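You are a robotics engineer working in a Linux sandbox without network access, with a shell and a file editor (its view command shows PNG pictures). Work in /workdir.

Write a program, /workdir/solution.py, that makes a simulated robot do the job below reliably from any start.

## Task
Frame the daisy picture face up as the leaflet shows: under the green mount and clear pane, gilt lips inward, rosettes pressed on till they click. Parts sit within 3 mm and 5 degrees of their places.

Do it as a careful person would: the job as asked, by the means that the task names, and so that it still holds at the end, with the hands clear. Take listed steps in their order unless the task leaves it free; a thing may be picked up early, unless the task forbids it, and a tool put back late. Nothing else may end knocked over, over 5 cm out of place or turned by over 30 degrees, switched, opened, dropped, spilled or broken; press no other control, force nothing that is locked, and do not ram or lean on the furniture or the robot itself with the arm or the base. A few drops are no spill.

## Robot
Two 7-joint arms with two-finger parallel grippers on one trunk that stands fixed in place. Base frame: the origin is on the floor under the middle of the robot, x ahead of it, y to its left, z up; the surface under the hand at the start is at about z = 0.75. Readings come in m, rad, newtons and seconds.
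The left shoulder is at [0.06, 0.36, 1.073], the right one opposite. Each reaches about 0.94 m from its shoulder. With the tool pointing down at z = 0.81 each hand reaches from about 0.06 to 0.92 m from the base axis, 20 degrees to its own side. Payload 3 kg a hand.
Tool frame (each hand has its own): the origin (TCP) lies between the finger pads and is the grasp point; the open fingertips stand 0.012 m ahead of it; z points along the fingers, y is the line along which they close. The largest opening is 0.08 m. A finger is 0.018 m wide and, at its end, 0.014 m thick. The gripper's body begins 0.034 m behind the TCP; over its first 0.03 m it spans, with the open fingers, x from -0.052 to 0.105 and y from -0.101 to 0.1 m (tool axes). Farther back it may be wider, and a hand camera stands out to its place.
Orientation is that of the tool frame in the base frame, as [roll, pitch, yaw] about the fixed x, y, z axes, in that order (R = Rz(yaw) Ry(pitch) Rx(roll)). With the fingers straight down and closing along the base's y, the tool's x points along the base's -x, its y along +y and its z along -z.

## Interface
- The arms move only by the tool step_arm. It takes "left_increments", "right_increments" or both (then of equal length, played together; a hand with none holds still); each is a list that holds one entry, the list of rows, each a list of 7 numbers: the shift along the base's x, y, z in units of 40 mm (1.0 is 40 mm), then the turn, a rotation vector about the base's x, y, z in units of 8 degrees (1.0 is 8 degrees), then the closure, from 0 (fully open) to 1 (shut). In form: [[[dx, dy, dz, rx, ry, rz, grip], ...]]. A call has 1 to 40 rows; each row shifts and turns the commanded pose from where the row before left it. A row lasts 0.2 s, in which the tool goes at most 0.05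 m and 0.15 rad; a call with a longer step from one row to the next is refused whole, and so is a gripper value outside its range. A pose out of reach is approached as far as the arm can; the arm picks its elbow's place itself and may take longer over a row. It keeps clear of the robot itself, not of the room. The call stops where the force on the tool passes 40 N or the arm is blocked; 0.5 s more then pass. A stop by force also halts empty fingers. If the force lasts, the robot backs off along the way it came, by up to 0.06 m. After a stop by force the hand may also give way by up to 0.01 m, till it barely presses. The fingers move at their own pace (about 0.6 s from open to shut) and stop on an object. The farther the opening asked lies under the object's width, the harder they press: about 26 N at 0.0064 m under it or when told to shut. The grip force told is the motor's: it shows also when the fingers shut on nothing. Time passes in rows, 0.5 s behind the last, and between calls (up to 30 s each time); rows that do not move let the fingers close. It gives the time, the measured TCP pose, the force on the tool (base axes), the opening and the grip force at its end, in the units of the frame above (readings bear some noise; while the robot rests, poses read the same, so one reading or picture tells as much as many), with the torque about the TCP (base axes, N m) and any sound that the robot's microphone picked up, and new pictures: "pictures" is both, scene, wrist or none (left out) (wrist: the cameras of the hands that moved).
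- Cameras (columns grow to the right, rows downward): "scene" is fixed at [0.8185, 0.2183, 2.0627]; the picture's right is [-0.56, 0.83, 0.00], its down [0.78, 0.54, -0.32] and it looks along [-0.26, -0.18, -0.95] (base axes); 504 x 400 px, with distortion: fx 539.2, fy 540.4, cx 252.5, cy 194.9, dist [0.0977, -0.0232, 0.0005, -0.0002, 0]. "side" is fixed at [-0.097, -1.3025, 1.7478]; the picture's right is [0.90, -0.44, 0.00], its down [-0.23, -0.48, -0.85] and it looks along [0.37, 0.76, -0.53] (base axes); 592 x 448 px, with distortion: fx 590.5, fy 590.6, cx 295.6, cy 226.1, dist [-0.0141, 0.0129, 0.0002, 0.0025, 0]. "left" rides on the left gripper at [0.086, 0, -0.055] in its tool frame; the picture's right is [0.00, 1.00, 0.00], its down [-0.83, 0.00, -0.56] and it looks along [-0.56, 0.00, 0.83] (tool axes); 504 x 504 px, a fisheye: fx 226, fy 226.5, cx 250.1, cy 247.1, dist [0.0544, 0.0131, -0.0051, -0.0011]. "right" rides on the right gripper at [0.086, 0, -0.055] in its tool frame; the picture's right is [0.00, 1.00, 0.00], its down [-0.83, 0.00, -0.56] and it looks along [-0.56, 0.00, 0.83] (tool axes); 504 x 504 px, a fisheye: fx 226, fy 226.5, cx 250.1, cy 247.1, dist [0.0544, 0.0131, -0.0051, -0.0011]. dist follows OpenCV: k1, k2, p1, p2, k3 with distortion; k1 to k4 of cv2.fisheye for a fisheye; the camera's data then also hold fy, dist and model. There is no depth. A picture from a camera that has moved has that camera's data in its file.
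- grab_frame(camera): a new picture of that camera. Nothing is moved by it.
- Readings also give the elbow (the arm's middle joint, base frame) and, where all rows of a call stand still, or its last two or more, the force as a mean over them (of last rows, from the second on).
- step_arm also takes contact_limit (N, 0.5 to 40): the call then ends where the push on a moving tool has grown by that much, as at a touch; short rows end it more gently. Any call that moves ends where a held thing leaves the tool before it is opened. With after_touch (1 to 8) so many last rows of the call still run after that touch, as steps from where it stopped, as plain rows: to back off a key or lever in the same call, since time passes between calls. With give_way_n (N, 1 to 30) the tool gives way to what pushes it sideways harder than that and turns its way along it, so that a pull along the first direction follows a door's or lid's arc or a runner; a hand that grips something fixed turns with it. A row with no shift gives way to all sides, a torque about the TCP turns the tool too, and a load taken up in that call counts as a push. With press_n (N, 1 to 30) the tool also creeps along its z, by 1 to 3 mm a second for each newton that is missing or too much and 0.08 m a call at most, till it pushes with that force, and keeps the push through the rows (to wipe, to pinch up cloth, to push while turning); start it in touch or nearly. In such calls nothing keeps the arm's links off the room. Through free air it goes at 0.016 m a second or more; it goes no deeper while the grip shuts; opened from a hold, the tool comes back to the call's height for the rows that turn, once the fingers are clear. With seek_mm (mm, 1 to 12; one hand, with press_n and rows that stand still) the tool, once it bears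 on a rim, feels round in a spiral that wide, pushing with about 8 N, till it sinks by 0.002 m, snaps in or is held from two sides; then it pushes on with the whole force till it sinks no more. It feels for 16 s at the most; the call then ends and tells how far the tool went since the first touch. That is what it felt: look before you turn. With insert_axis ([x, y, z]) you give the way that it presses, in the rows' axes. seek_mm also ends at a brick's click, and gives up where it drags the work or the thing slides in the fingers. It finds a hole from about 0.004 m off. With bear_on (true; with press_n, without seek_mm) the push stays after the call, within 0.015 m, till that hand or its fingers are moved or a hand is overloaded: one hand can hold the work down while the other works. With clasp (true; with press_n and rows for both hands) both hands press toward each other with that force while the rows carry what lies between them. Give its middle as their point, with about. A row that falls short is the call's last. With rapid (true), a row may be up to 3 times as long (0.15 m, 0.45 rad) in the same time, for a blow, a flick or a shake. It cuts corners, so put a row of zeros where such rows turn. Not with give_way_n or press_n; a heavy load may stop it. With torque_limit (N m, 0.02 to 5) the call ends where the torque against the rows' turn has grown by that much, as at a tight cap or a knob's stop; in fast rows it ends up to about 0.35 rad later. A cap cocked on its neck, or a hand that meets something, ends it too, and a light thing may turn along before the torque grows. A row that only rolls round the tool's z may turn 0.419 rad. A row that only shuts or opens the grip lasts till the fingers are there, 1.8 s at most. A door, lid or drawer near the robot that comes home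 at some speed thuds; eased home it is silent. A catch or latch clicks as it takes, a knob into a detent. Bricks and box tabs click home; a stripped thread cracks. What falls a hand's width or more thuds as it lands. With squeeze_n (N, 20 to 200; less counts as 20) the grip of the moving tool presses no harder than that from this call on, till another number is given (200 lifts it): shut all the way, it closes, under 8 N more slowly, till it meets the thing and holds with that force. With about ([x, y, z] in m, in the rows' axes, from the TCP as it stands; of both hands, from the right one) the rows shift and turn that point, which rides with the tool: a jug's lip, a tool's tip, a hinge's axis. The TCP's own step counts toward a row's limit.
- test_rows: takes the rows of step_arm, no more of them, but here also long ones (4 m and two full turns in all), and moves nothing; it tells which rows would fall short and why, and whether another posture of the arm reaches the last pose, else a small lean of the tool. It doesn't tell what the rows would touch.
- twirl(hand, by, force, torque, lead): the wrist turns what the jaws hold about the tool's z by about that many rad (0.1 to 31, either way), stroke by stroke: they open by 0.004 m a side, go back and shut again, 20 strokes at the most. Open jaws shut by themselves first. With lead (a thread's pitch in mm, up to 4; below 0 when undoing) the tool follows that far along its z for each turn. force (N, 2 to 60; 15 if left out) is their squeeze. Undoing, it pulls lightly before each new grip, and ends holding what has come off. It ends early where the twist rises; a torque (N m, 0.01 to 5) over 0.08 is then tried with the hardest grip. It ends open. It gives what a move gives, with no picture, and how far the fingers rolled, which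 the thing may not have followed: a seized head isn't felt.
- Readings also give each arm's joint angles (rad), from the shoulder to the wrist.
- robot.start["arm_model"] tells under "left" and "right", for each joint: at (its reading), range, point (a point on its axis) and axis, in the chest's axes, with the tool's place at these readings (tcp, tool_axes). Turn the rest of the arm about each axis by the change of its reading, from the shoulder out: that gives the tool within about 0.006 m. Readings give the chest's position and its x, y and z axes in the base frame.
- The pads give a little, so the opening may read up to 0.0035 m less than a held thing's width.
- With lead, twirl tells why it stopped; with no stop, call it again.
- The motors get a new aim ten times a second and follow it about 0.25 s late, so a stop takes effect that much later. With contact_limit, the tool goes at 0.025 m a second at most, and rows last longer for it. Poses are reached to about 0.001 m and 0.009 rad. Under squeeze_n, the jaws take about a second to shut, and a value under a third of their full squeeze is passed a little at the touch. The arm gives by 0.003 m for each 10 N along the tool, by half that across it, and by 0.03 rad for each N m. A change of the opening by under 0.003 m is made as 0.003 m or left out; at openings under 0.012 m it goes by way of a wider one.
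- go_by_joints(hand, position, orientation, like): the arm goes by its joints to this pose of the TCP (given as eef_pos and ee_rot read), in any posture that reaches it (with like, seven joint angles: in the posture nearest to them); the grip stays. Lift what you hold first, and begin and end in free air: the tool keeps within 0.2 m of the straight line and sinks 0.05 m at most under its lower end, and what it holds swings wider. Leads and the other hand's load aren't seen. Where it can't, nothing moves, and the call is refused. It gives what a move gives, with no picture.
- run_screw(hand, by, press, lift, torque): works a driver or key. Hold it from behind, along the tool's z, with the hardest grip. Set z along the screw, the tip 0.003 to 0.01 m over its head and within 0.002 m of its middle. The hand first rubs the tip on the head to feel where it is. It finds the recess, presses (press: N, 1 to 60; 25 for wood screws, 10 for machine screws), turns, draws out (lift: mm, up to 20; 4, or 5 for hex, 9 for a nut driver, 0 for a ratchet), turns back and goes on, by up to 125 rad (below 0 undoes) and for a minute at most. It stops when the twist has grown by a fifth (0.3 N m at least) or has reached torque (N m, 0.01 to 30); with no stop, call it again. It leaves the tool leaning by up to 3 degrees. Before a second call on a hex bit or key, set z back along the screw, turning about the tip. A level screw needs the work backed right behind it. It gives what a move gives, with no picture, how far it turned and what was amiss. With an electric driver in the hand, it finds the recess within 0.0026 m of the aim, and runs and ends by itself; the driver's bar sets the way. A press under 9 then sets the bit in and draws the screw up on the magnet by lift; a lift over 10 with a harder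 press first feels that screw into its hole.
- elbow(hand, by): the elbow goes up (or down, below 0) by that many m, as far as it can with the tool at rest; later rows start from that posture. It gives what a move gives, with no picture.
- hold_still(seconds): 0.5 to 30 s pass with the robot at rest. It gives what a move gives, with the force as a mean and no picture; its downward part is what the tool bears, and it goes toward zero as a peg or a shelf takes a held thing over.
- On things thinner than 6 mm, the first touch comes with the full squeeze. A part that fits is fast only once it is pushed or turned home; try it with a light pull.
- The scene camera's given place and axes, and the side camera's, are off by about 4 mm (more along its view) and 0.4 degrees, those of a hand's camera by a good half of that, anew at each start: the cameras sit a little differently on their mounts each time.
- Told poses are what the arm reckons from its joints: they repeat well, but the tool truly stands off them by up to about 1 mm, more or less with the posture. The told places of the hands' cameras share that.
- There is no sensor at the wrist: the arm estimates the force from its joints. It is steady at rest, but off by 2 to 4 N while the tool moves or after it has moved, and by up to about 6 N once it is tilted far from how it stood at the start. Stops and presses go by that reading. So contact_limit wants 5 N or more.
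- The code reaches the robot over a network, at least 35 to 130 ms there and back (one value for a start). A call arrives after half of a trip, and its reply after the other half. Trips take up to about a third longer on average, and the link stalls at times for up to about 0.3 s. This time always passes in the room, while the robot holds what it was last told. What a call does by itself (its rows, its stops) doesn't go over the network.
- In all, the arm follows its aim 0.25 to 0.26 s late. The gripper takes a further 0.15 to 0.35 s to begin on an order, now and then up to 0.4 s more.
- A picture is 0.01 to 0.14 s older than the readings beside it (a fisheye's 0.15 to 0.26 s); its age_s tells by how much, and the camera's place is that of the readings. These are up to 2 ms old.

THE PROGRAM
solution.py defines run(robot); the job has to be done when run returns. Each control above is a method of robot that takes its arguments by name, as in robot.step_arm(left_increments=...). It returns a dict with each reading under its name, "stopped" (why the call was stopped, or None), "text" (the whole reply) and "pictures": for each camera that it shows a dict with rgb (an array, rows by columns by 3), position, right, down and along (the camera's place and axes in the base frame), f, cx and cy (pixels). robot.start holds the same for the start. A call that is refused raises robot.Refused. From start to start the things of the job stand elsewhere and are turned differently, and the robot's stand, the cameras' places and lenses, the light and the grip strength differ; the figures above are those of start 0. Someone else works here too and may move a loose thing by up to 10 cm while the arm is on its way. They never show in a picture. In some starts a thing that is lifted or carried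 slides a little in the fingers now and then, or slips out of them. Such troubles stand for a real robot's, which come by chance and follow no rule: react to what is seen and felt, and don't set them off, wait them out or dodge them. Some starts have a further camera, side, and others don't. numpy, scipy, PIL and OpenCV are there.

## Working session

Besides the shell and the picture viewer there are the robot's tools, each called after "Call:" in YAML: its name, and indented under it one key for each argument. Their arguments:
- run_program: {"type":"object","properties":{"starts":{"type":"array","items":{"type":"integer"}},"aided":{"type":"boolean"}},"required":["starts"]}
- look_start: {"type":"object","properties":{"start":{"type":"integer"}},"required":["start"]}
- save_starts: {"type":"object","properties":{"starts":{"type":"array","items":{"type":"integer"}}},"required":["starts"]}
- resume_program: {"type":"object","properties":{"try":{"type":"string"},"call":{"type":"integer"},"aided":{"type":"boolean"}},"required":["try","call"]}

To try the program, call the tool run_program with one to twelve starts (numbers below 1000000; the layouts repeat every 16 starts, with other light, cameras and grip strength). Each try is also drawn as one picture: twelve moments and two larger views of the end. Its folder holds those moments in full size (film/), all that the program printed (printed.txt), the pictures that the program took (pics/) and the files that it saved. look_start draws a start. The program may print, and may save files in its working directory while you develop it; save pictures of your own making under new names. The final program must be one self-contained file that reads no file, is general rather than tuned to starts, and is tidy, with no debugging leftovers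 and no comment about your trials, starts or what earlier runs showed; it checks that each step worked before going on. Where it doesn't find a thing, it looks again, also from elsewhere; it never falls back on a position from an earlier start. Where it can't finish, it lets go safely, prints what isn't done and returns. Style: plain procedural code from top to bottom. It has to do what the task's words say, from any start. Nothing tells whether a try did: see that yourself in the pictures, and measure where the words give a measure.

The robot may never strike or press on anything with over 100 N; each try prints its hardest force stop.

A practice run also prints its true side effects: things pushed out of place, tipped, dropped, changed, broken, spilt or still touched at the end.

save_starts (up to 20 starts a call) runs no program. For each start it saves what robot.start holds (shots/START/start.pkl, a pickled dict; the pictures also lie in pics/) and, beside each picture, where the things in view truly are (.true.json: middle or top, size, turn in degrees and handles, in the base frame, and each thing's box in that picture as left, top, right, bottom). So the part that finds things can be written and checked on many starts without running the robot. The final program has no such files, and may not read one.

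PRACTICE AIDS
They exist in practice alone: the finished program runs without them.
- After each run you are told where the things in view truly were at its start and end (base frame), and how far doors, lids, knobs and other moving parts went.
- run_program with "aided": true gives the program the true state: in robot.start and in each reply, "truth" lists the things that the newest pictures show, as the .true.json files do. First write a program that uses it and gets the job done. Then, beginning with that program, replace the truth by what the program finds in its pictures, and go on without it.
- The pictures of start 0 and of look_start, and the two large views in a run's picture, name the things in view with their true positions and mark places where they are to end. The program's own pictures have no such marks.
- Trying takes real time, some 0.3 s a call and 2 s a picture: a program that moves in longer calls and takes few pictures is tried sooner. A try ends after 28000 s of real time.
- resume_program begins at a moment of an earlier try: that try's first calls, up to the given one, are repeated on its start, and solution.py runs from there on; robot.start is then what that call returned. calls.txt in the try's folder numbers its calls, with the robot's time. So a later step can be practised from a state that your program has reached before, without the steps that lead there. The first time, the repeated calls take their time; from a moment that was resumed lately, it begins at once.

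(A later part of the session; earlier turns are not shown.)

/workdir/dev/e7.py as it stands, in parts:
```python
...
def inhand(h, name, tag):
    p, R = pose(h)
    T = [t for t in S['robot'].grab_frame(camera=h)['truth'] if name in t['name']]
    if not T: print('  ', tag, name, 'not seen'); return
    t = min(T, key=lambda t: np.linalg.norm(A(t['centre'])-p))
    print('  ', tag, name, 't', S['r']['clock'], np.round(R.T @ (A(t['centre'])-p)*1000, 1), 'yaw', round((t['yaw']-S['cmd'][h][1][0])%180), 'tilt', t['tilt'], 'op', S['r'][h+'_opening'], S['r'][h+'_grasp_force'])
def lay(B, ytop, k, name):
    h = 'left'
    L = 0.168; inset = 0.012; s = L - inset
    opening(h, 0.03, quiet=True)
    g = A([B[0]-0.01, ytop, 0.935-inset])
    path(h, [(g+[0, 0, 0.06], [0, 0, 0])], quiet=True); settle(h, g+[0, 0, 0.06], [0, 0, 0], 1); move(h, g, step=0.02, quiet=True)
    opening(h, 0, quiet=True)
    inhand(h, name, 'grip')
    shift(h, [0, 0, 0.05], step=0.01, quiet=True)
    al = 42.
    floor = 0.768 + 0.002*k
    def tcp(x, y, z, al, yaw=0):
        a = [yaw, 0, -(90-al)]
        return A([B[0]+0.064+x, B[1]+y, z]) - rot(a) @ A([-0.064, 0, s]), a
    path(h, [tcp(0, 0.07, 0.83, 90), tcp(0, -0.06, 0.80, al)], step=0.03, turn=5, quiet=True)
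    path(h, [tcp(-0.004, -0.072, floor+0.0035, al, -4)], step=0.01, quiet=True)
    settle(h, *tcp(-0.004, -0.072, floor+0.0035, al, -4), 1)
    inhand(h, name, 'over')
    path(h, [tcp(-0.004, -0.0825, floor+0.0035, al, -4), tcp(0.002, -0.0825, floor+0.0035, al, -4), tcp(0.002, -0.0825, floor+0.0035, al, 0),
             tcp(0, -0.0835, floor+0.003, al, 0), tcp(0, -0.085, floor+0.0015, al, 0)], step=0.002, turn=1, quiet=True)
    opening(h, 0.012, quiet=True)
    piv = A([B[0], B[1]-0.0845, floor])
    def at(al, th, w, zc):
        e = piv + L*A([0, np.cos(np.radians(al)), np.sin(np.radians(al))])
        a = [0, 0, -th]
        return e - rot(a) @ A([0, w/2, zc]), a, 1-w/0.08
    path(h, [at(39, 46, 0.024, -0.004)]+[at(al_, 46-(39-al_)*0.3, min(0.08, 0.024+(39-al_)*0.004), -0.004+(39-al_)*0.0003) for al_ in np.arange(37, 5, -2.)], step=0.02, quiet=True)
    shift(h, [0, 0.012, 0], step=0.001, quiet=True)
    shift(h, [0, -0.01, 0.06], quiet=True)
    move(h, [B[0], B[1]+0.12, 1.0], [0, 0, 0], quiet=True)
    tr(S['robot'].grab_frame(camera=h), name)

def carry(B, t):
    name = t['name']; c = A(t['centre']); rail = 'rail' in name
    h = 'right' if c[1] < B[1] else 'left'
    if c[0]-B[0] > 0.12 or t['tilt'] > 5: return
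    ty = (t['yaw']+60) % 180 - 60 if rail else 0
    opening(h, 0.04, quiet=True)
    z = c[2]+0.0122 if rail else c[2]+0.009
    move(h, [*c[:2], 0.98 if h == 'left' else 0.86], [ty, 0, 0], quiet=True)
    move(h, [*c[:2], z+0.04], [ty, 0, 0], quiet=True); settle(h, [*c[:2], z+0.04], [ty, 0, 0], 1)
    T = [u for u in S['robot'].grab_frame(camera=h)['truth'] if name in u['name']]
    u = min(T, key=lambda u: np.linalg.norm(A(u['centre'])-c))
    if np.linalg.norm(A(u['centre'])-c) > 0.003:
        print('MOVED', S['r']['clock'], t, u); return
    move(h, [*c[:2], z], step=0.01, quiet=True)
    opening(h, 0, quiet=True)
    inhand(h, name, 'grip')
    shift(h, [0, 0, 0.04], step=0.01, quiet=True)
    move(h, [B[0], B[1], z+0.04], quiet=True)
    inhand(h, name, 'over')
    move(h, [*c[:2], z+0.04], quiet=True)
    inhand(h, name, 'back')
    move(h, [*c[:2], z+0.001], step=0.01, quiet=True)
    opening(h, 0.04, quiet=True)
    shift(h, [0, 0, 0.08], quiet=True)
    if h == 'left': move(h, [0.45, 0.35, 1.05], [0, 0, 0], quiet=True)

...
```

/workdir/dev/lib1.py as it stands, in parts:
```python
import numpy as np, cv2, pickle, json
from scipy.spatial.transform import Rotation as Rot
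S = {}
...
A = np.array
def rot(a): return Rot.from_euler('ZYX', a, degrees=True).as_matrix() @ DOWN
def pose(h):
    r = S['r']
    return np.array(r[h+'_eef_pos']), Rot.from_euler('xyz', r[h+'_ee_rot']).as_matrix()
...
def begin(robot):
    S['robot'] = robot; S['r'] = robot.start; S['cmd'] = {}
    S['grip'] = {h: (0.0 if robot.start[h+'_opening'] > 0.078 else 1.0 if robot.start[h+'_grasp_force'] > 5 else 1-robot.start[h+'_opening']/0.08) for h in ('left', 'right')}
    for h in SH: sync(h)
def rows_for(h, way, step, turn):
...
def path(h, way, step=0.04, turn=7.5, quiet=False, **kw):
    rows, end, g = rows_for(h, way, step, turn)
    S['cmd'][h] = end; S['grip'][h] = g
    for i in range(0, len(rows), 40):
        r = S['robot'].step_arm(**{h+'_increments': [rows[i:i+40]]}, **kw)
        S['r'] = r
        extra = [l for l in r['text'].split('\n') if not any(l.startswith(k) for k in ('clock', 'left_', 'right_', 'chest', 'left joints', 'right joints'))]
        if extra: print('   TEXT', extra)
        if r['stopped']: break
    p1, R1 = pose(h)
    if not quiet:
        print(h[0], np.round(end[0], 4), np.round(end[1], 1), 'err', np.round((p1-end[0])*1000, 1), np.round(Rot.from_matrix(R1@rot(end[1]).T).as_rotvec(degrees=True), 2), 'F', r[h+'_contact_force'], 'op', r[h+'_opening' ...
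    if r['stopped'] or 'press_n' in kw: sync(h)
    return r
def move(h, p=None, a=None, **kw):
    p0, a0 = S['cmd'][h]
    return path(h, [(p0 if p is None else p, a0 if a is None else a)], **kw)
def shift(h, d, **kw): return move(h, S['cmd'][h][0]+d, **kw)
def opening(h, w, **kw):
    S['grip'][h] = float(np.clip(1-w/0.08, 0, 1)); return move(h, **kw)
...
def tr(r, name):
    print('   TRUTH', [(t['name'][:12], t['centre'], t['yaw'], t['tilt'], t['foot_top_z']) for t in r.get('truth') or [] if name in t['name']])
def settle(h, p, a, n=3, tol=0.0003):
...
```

```bash
cd /workdir; for s in 1 2 4 5; do echo "== $s"; grep -v "TEXT \['stops so far[^,]*, the hardest at [0-9]* N'\]" runs/008_start$s/printed.txt | grep -v -E "TRUTH|   back|rosette t" | sed -e 's/(the readings.*//' -e "s/'size.*foot_top_z'//" | cut -c1-170 | awk '/grip/{g=$0;next}{if(g)print g; g=""; print}' | sed 's/ frame rail//' | tail -n +5 | head -16; done
```

```text
== 1
   grip pane t 64.0 [-0.3  0.8 71.2] yaw 90 tilt 91 op 0.0019 37.2
   over pane t 71.6 [ 0.1  1.  70.5] yaw 90 tilt 42 op 0.0019 36.7
   TEXT ['stops so far: 1, the hardest at 40 N', 'stopped in row 4 (right hand): the force on the tool passed its limit at 40 N 
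   grip long t 96.3 [-0.6 -0.5 12.5] yaw 180 tilt 0 op 0.0213 36.7
   over long t 99.1 [-0.9 -0.2 13.2] yaw 180 tilt 0 op 0.0213 37.3
   grip short t 111.8 [-0.8  0.3 11.5] yaw 0 tilt 0 op 0.0213 37.3
   over short t 115.2 [-0.7 -0.7 13.4] yaw 0 tilt 0 op 0.0211 37.5
   grip short t 130.2 [ 0.5 -0.3 10.4] yaw 0 tilt 0 op 0.0213 36.9
   over short t 133.6 [ 0.5  0.4 10.5] yaw 0 tilt 0 op 0.0213 36.9
   TEXT ['stops so far: 2, the hardest at 58 N', 'stopped in row 4 (left hand): the force on the tool passed its limit at 58 N 
== 2
   grip pane t 67.3 [ 0.2  1.1 70.8] yaw 90 tilt 91 op 0.0021 24.3
   over pane t 75.1 [-0.3  0.6 71.5] yaw 90 tilt 42 op 0.0021 24.3
   grip long t 100.5 [ 0.3  0.5 11. ] yaw 0 tilt 1 op 0.0216 23.9
   over long t 103.9 [-0.8  1.1 12.2] yaw 0 tilt 1 op 0.0216 24.5
   grip short t 115.3 [ 0.1  1.2 10.8] yaw 0 tilt 0 op 0.0216 23.9
   TEXT ['stopped in row 4 (right hand): the held thing left the tool; the commanded pose is now the measured one']
   over short t 118.7 [235.4  54.7  52.8] yaw 0 tilt 0 op 0.0 16.9
   TEXT ['stops so far: 1, the hardest at 40 N', 'stopped in row 4 (right hand): the force on the tool passed its limit at 40 N 
   grip short t 130.9 [-0.5  0.6 11.3] yaw 0 tilt 0 op 0.0216 23.8
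   over short t 134.7 [-0.3  0.5 11.1] yaw 0 tilt 0 op 0.0216 24.2
== 4
   grip pane t 68.0 [-0.9  1.  70.5] yaw 90 tilt 91 op 0.002 34.1
   over pane t 76.2 [-0.6  0.9 70.6] yaw 90 tilt 42 op 0.002 33.9
   grip long t 103.5 [-0.5 -0.1 11. ] yaw 0 tilt 0 op 0.0213 34.5
   over long t 107.0 [-0.4  0.6 11. ] yaw 0 tilt 0 op 0.0213 34.1
   TEXT ['stops so far: 1, the hardest at 81 N', 'stopped in row 1 (right hand): the force on the tool passed its limit at 81 N 
   grip long t 119.5 [ 1.6  7.  20. ] yaw 0 tilt 1 op 0.008 0.0
   over long t 123.1 [262.1   5.7  52.9] yaw 0 tilt 0 op 0.0 26.3
MOVED 133.5 {'name': 'short', 'centre': [0.514, -0.298, 0.769], : [0.762, 0.784]}
   grip short t 139.9 [-0.1 -0.1 12.5] yaw 0 tilt 1 op 0.0212 33.8
   over short t 143.5 [-0.6 -0.2 13.1] yaw 0 tilt 1 op 0.0212 33.6
   TEXT ['stops so far: 2, the hardest at 81 N', 'stopped in row 4 (right hand): the force on the tool passed its limit at 43 N 
   TEXT ['stops so far: 3, the hardest at 110 N', 'stopped in row 4 (left hand): the force on the tool passed its limit at 110 N 
   TEXT ['heard: thud', 'stops so far: 3, the hardest at 110 N']
   TEXT ['stops so far: 4, the hardest at 110 N', 'stopped in row 4 (left hand): the force on the tool passed its limit at 44 N 
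MOVED 183.0 {'name': 'corner rosette', 'centre': [0.434, -0.06, 0.768], : [0.762, 0.774]}
MOVED 187.6 {'name': 'corner rosette', 'centre': [0.417, -0.321, 0.768], : [0.762, 0.774]}
== 5
   grip pane t 63.6 [ 0.1  1.6 70.4] yaw 88 tilt 91 op 0.0019 37.2
   over pane t 71.3 [ 0.   1.  70.7] yaw 90 tilt 42 op 0.0019 37.9
MOVED 94.3 {'name': 'long', 'centre': [0.693, -0.289, 0.769], : [0.762, 0.776]}
   grip long t 100.6 [-0.2  0.1 10.9] yaw 0 tilt 0 op 0.0213 37.8
   over long t 104.2 [-0.7  0.4 13.2] yaw 0 tilt 0 op 0.0213 37.8
   grip short t 115.9 [-0.1  0.6 11.1] yaw 0 tilt 0 op 0.0213 37.7
   over short t 119.5 [-0.8  0.7 12.4] yaw 0 tilt 0 op 0.0213 38.1
   grip short t 131.7 [-0.5  0.2 11.5] yaw 0 tilt 0 op 0.0213 37.2
   over short t 135.2 [-0.7  0.2 15.2] yaw 0 tilt 0 op 0.0208 37.9
   TEXT ['stops so far: 1, the hardest at 48 N', 'stopped in row 4 (left hand): the force on the tool passed its limit at 48 N 
```

View /workdir/runs/008_start4/film.png

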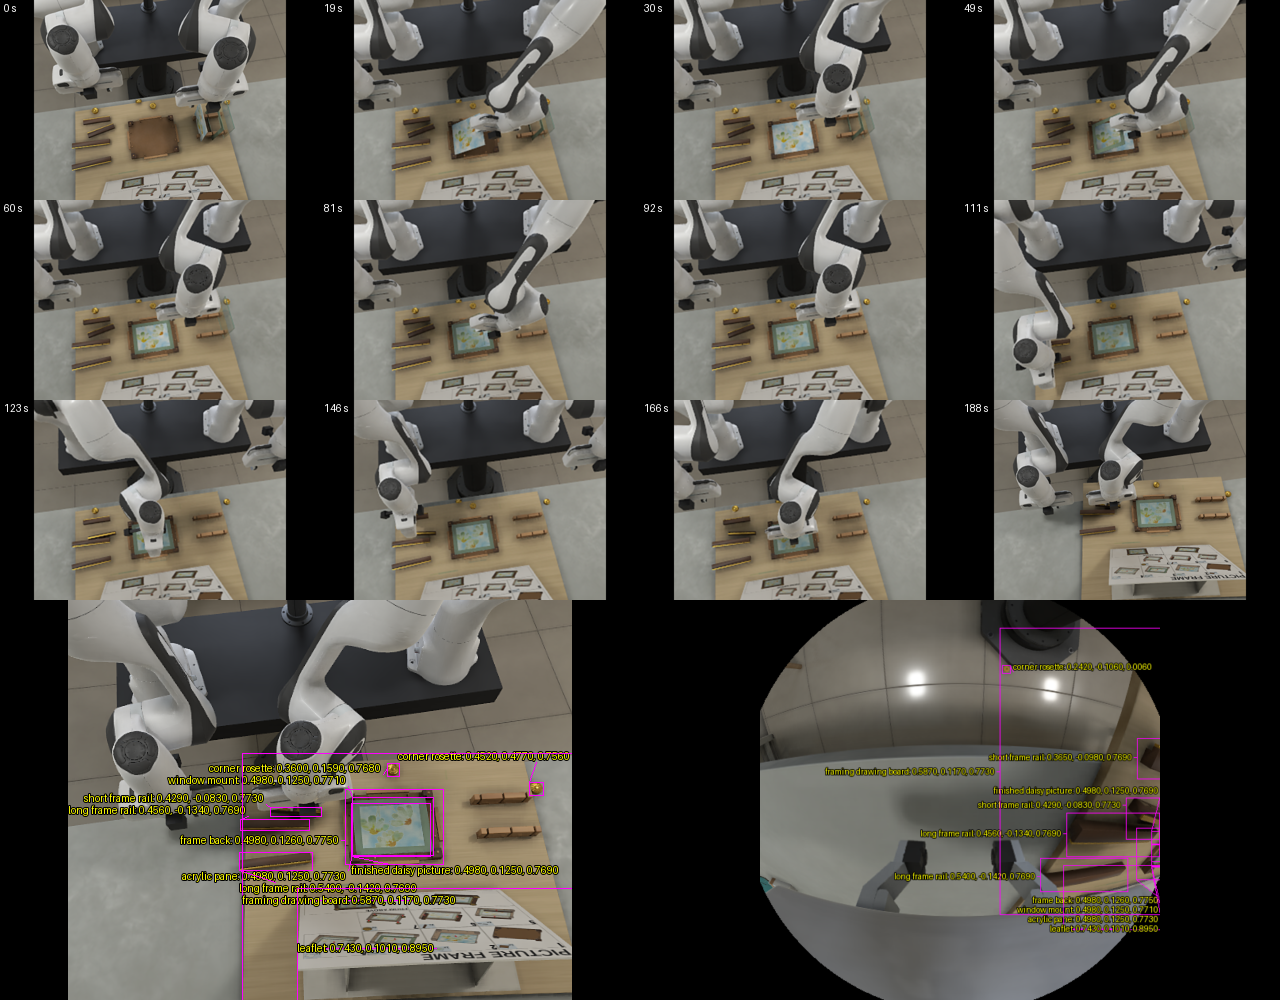

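```bash
cd /workdir; python3 - <<'E'
s=open('dev/lib1.py').read()
s=s.replace("('clock', 'left_',","('clock', 'stops so', 'left_',")
s=s.replace("import numpy as np, cv2, pickle, json","import numpy as np, cv2, pickle, json, builtins\nLOG = []\ndef print(*a):\n    LOG.append(' '.join(str(x) for x in a)); open('log.txt', 'w').write('\\n'.join(LOG)+'\\n')")
open('dev/lib1.py','w').write(s)
s=open('dev/e7.py').read()
s=s[:s.index('def carry')]
s=s.replace("def lay(B, ytop, k, name):","def lay(B, ytop, k, name, dx=0):")
s=s.replace("    al = 42.\n","    al = 42.\n    for i in range(2):\n        shift(h, [-0.1, -0.1, 0.03], quiet=True); shift(h, [0.1, 0.1, -0.03], quiet=True)\n")
s=s.replace("    shift(h, [0, 0.012, 0], step=0.001, quiet=True)","    shift(h, [0, 0.012, 0], step=0.001, quiet=True)")
s=s.replace("return e - rot(a) @ A([0, w/2, zc]), a, 1-w/0.08","return e - rot(a) @ A([0, w/2, zc]) + [dx*min(1, (42-al)/20), 0, 0], a, 1-w/0.08")
s+='''
def drag(B, k, name):
    h = 'left'
    opening(h, 0, quiet=True)
    top = 0.768+0.002*(k+1)
    move(h, [B[0], B[1]+0.073, top+0.012+0.02], [0, 0, 0], quiet=True)
    move(h, [B[0], B[1]+0.073, top+0.012-0.001], step=0.001, contact_limit=5)
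    tr(S['robot'].grab_frame(camera=h), name)
    if pose(h)[0][2] > top+0.012+0.003:
        for d in ([0, -0.003, 0], [0.003, -0.0005, 0], [-0.006, -0.001, 0], [0.003, 0, 0]):
            r = shift(h, d, step=0.001, press_n=4, quiet=True)
            print(r['left_eef_pos'], r['left_contact_force'])
            tr(S['robot'].grab_frame(camera=h), name)
    shift(h, [0, 0, 0.03], step=0.01, quiet=True)
    move(h, [B[0], B[1]+0.08, 1.0], [0, 0, 0], quiet=True)

def carry(B, t, T):
    name = t['name']; c = A(t['centre']); rail = 'rail' in name
    h = 'right'
    if c[0]-B[0] > 0.1 or t['tilt'] > 5 or c[1] > B[1]+0.03 or c[2] < 0.765: return
    ty = (t['yaw']+60) % 180 - 60 if rail else 0
    for u in T:
        if u is t or not any(k in u['name'] for k in ('rail', 'rosette', 'back')): continue
        for sg in (-1, 1):
            f = c + rot([ty, 0, 0]) @ A([0, sg*(0.024 if rail else 0.028), 0]) - u['centre']
            q = np.abs(Rot.from_euler('z', -u['yaw'], degrees=True).apply(f)[:2]) - A(u['size'][:2])/2 - (0.009 if 'back' in u['name'] else 0)
            if q.max() < 0.012: return
    opening(h, 0.032 if rail else 0.04, quiet=True)
    z = 0.762+0.002+0.012
    move(h, [*c[:2], 0.86], [ty, 0, 0], quiet=True)
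    for rep in range(2):
        T = [u for u in S['robot'].grab_frame(camera=h)['truth'] if name in u['name']]
        u = min(T, key=lambda u: np.linalg.norm(A(u['centre'])-c))
        move(h, [*c[:2], z+0.02], [ty, 0, 0], quiet=True); settle(h, [*c[:2], z+0.02], [ty, 0, 0], 1)
        T = [u for u in S['robot'].grab_frame(camera=h)['truth'] if name in u['name']]
        v = min(T, key=lambda u: np.linalg.norm(A(u['centre'])-c))
        if np.linalg.norm(A(v['centre'])-c) > 0.003:
            print('MOVED', S['r']['clock'], c, u['centre'], v['centre']); break
        move(h, [*c[:2], z], step=0.004, quiet=True, contact_limit=8)
        opening(h, 0, quiet=True)
        inhand(h, name, 'grip')
        for p, st in (([*c[:2], z+0.035], 0.01), ([B[0], B[1], z+0.035], 0.03), ([*c[:2], z+0.035], 0.03)):
            r = move(h, p, step=st, quiet=True)
            if r['stopped']: break
        inhand(h, name, 'back')
        if r['stopped']:
            tr(S['robot'].grab_frame(camera='scene'), name); break
        move(h, [*c[:2], z+0.01], step=0.01, quiet=True)
        move(h, [*c[:2], z], step=0.0015, quiet=True, contact_limit=5)
        opening(h, 0.032 if rail else 0.04, quiet=True)
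        shift(h, [0, 0, 0.03], quiet=True)
    shift(h, [0, 0, 0.06], quiet=True)

def run(robot):
    begin(robot)
    T = robot.start['truth']
    B = A([t for t in T if t['name'] == 'frame back'][0]['centre']); B[2] = 0.768
    move('right', [0.45, -0.42, 1.0], [0, 0, 0], quiet=True)
    for x in (0.36, 0.34, 0.32, 0.30, 0.28):
        rows = rows_for('right', [([x, -0.36, 0.9], [0, 0, 0]), ([x, -0.36, 0.776], [0, 0, 0])], 1, 45)[0]
        print(x, robot.test_rows(right_increments=[rows])['text'])
    for k, (y, name, dx) in enumerate([(0.197, 'daisy', 0.003), (0.258, 'mount', -0.003), (0.297, 'pane', 0.004)]):
        lay(B, B[1]+y, k, name, dx); drag(B, k, name)
    move('left', [0.45, 0.42, 1.05], [0, 0, 0], quiet=True)
    for t in T:
        if 'rail' in t['name'] or 'rosette' in t['name']: carry(B, t, T)
'''
open('dev/e8.py','w').write(s)
E
cat dev/lib1.py dev/e8.py > solution.py
```

```text
(no output)
```

Call:
run_program:
  starts: [2,6,9]
  aided: true

```text
start 2: the program ran to its end; ended at 361 s after 297 calls; force stops 0; side effects: none; picture: runs/009_start2/film.png
truly, at the start (base frame, m): frame back middle [0.625, 0.07, 0.775], turned -90.0 degrees; finished daisy picture middle [0.615, 0.269, 0.851], turned 90.0 degrees; window mount middle [0.615, 0.324, 0.851], turned -90.0 degrees; acrylic pane middle [0.615, 0.369, 0.851], turned 90.0 degrees; long frame rail middle [0.758, -0.207, 0.769], turned 10.0 degrees; long frame rail middle [0.625, -0.165, 0.769], turned -90.0 degrees; short frame rail middle [0.57, -0.165, 0.769], turned -90.0 degrees; short frame rail middle [0.499, -0.224, 0.769], turned -69.0 degrees; corner rosette middle [0.496, 0.241, 0.768], turned 113.0 degrees; corner rosette middle [0.495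, -0.019, 0.768], turned -104.0 degrees; corner rosette middle [0.464, 0.048, 0.768], turned 47.0 degrees; corner rosette middle [0.676, -0.108, 0.768], turned 127.0 degrees; framing drawing board middle [0.715, 0.07, 0.773], turned -90.0 degrees; leaflet middle [0.872, 0.07, 0.895], turned -90.0 degrees
truly, at the end (base frame, m): frame back middle [0.624, 0.07, 0.775], turned -90.0 degrees; finished daisy picture middle [0.624, 0.069, 0.769], turned -90.0 degrees; window mount middle [0.624, 0.069, 0.771], turned -90.0 degrees; acrylic pane middle [0.625, 0.127, 0.781], turned 93.0 degrees; long frame rail middle [0.758, -0.207, 0.769], turned 10.0 degrees; long frame rail middle [0.624, -0.165, 0.769], turned -90.0 degrees; short frame rail middle [0.569, -0.164, 0.769], turned -90.0 degrees; short frame rail middle [0.499, -0.224, 0.769], turned -69.0 degrees; corner rosette middle [0.496, 0.241, 0.768], turned 113.0 degrees; corner rosette middle [0.494, -0.019, 0.768], turned -104.0 degrees; corner rosette middle [0.464, 0.049, 0.768], turned 62.0 degrees; corner rosette middle [0.677, -0.111, 0.768], turned 128.0 degrees; framing drawing board middle [0.715, 0.07, 0.773], turned -90.0 degrees; leaflet middle [0.872, 0.07, 0.895], turned -90.0 degrees

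start 6: the program ran to its end; ended at 308 s after 236 calls; force stops 0; side effects: none; picture: runs/009_start6/film.png
truly, at the start (base frame, m): frame back middle [0.525, 0.07, 0.775], turned -90.0 degrees; finished daisy picture middle [0.515, 0.269, 0.851], turned 90.0 degrees; window mount middle [0.515, 0.324, 0.851], turned -90.0 degrees; acrylic pane middle [0.515, 0.369, 0.851], turned 90.0 degrees; long frame rail middle [0.638, -0.241, 0.769], turned 76.0 degrees; long frame rail middle [0.525, -0.165, 0.769], turned -90.0 degrees; short frame rail middle [0.47, -0.165, 0.769], turned -90.0 degrees; short frame rail middle [0.415, -0.165, 0.769], turned -90.0 degrees; corner rosette middle [0.654, 0.416, 0.756], turned -40.0 degrees; corner rosette middle [0.391, 0.102, 0.768], turned -90.0 degrees; corner rosette middle [0.356, 0.029, 0.768], turned 116.0 degrees; corner rosette middle [0.382, -0.064, 0.768], turned -60.0 degrees; leaflet middle [0.772, 0.07, 0.895], turned -90.0 degrees; framing drawing board middle [0.615, 0.07, 0.773], turned -90.0 degrees
truly, at the end (base frame, m): frame back middle [0.525, 0.069, 0.775], turned -90.0 degrees; finished daisy picture middle [0.525, 0.069, 0.769], turned -90.0 degrees; window mount middle [0.524, 0.069, 0.771], turned -90.0 degrees; acrylic pane middle [0.524, 0.069, 0.773], turned -90.0 degrees; long frame rail middle [0.638, -0.241, 0.769], turned 76.0 degrees; long frame rail middle [0.525, -0.165, 0.769], turned -90.0 degrees; short frame rail middle [0.471, -0.165, 0.769], turned -90.0 degrees; short frame rail middle [0.423, -0.151, 0.769], turned -90.0 degrees; corner rosette middle [0.654, 0.416, 0.756], turned -40.0 degrees; corner rosette middle [0.391, 0.102, 0.768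], turned -90.0 degrees; corner rosette middle [0.357, 0.029, 0.768], turned 112.0 degrees; corner rosette middle [0.381, -0.064, 0.768], turned -61.0 degrees; framing drawing board middle [0.615, 0.07, 0.773], turned -90.0 degrees; leaflet middle [0.772, 0.07, 0.895], turned -90.0 degrees
truly, parts that move: teal gift box left front ear turns from 90 (shut) to 0 (open) degrees: 0 at the start, 0 to 0 on the way, 0 at the end

start 9: the program ran to its end; ended at 344 s after 269 calls; force stops 0; side effects: none; picture: runs/009_start9/film.png
truly, at the start (base frame, m): frame back middle [0.475, -0.08, 0.775], turned -90.0 degrees; finished daisy picture middle [0.465, 0.119, 0.851], turned 90.0 degrees; window mount middle [0.465, 0.174, 0.851], turned -90.0 degrees; acrylic pane middle [0.465, 0.219, 0.851], turned 90.0 degrees; long frame rail middle [0.6, -0.362, 0.769], turned 174.0 degrees; long frame rail middle [0.475, -0.315, 0.769], turned -90.0 degrees; short frame rail middle [0.338, -0.4, 0.769], turned -96.0 degrees; short frame rail middle [0.34, -0.261, 0.769], turned -84.0 degrees; corner rosette middle [0.307, 0.105, 0.768], turned -38.0 degrees; corner rosette middle [0.311, -0.059, 0.768], turned -117.0 degrees; corner rosette middle [0.365, -0.159, 0.768], turned 78.0 degrees; corner rosette middle [0.415, -0.29, 0.768], turned 116.0 degrees; framing drawing board middle [0.565, -0.08, 0.773], turned -90.0 degrees; leaflet middle [0.722, -0.08, 0.895], turned -90.0 degrees
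truly, at the end (base frame, m): frame back middle [0.475, -0.081, 0.775], turned -90.0 degrees; finished daisy picture middle [0.474, -0.081, 0.769], turned -90.0 degrees; window mount middle [0.474, -0.081, 0.771], turned -90.0 degrees; acrylic pane middle [0.474, -0.081, 0.773], turned -90.0 degrees; long frame rail middle [0.6, -0.362, 0.769], turned 174.0 degrees; long frame rail middle [0.475, -0.314, 0.769], turned -91.0 degrees; short frame rail middle [0.338, -0.4, 0.769], turned -96.0 degrees; short frame rail middle [0.34, -0.261, 0.769], turned -84.0 degrees; corner rosette middle [0.307, 0.105, 0.768], turned -38.0 degrees; corner rosette middle [0.311, -0.059, 0.768], turned -117.0 degrees; corner rosette middle [0.365, -0.158, 0.768], turned 77.0 degrees; corner rosette middle [0.415, -0.29, 0.768], turned 116.0 degrees; framing drawing board middle [0.565, -0.08, 0.773], turned -90.0 degrees; leaflet middle [0.722, -0.08, 0.895], turned -90.0 degrees
```

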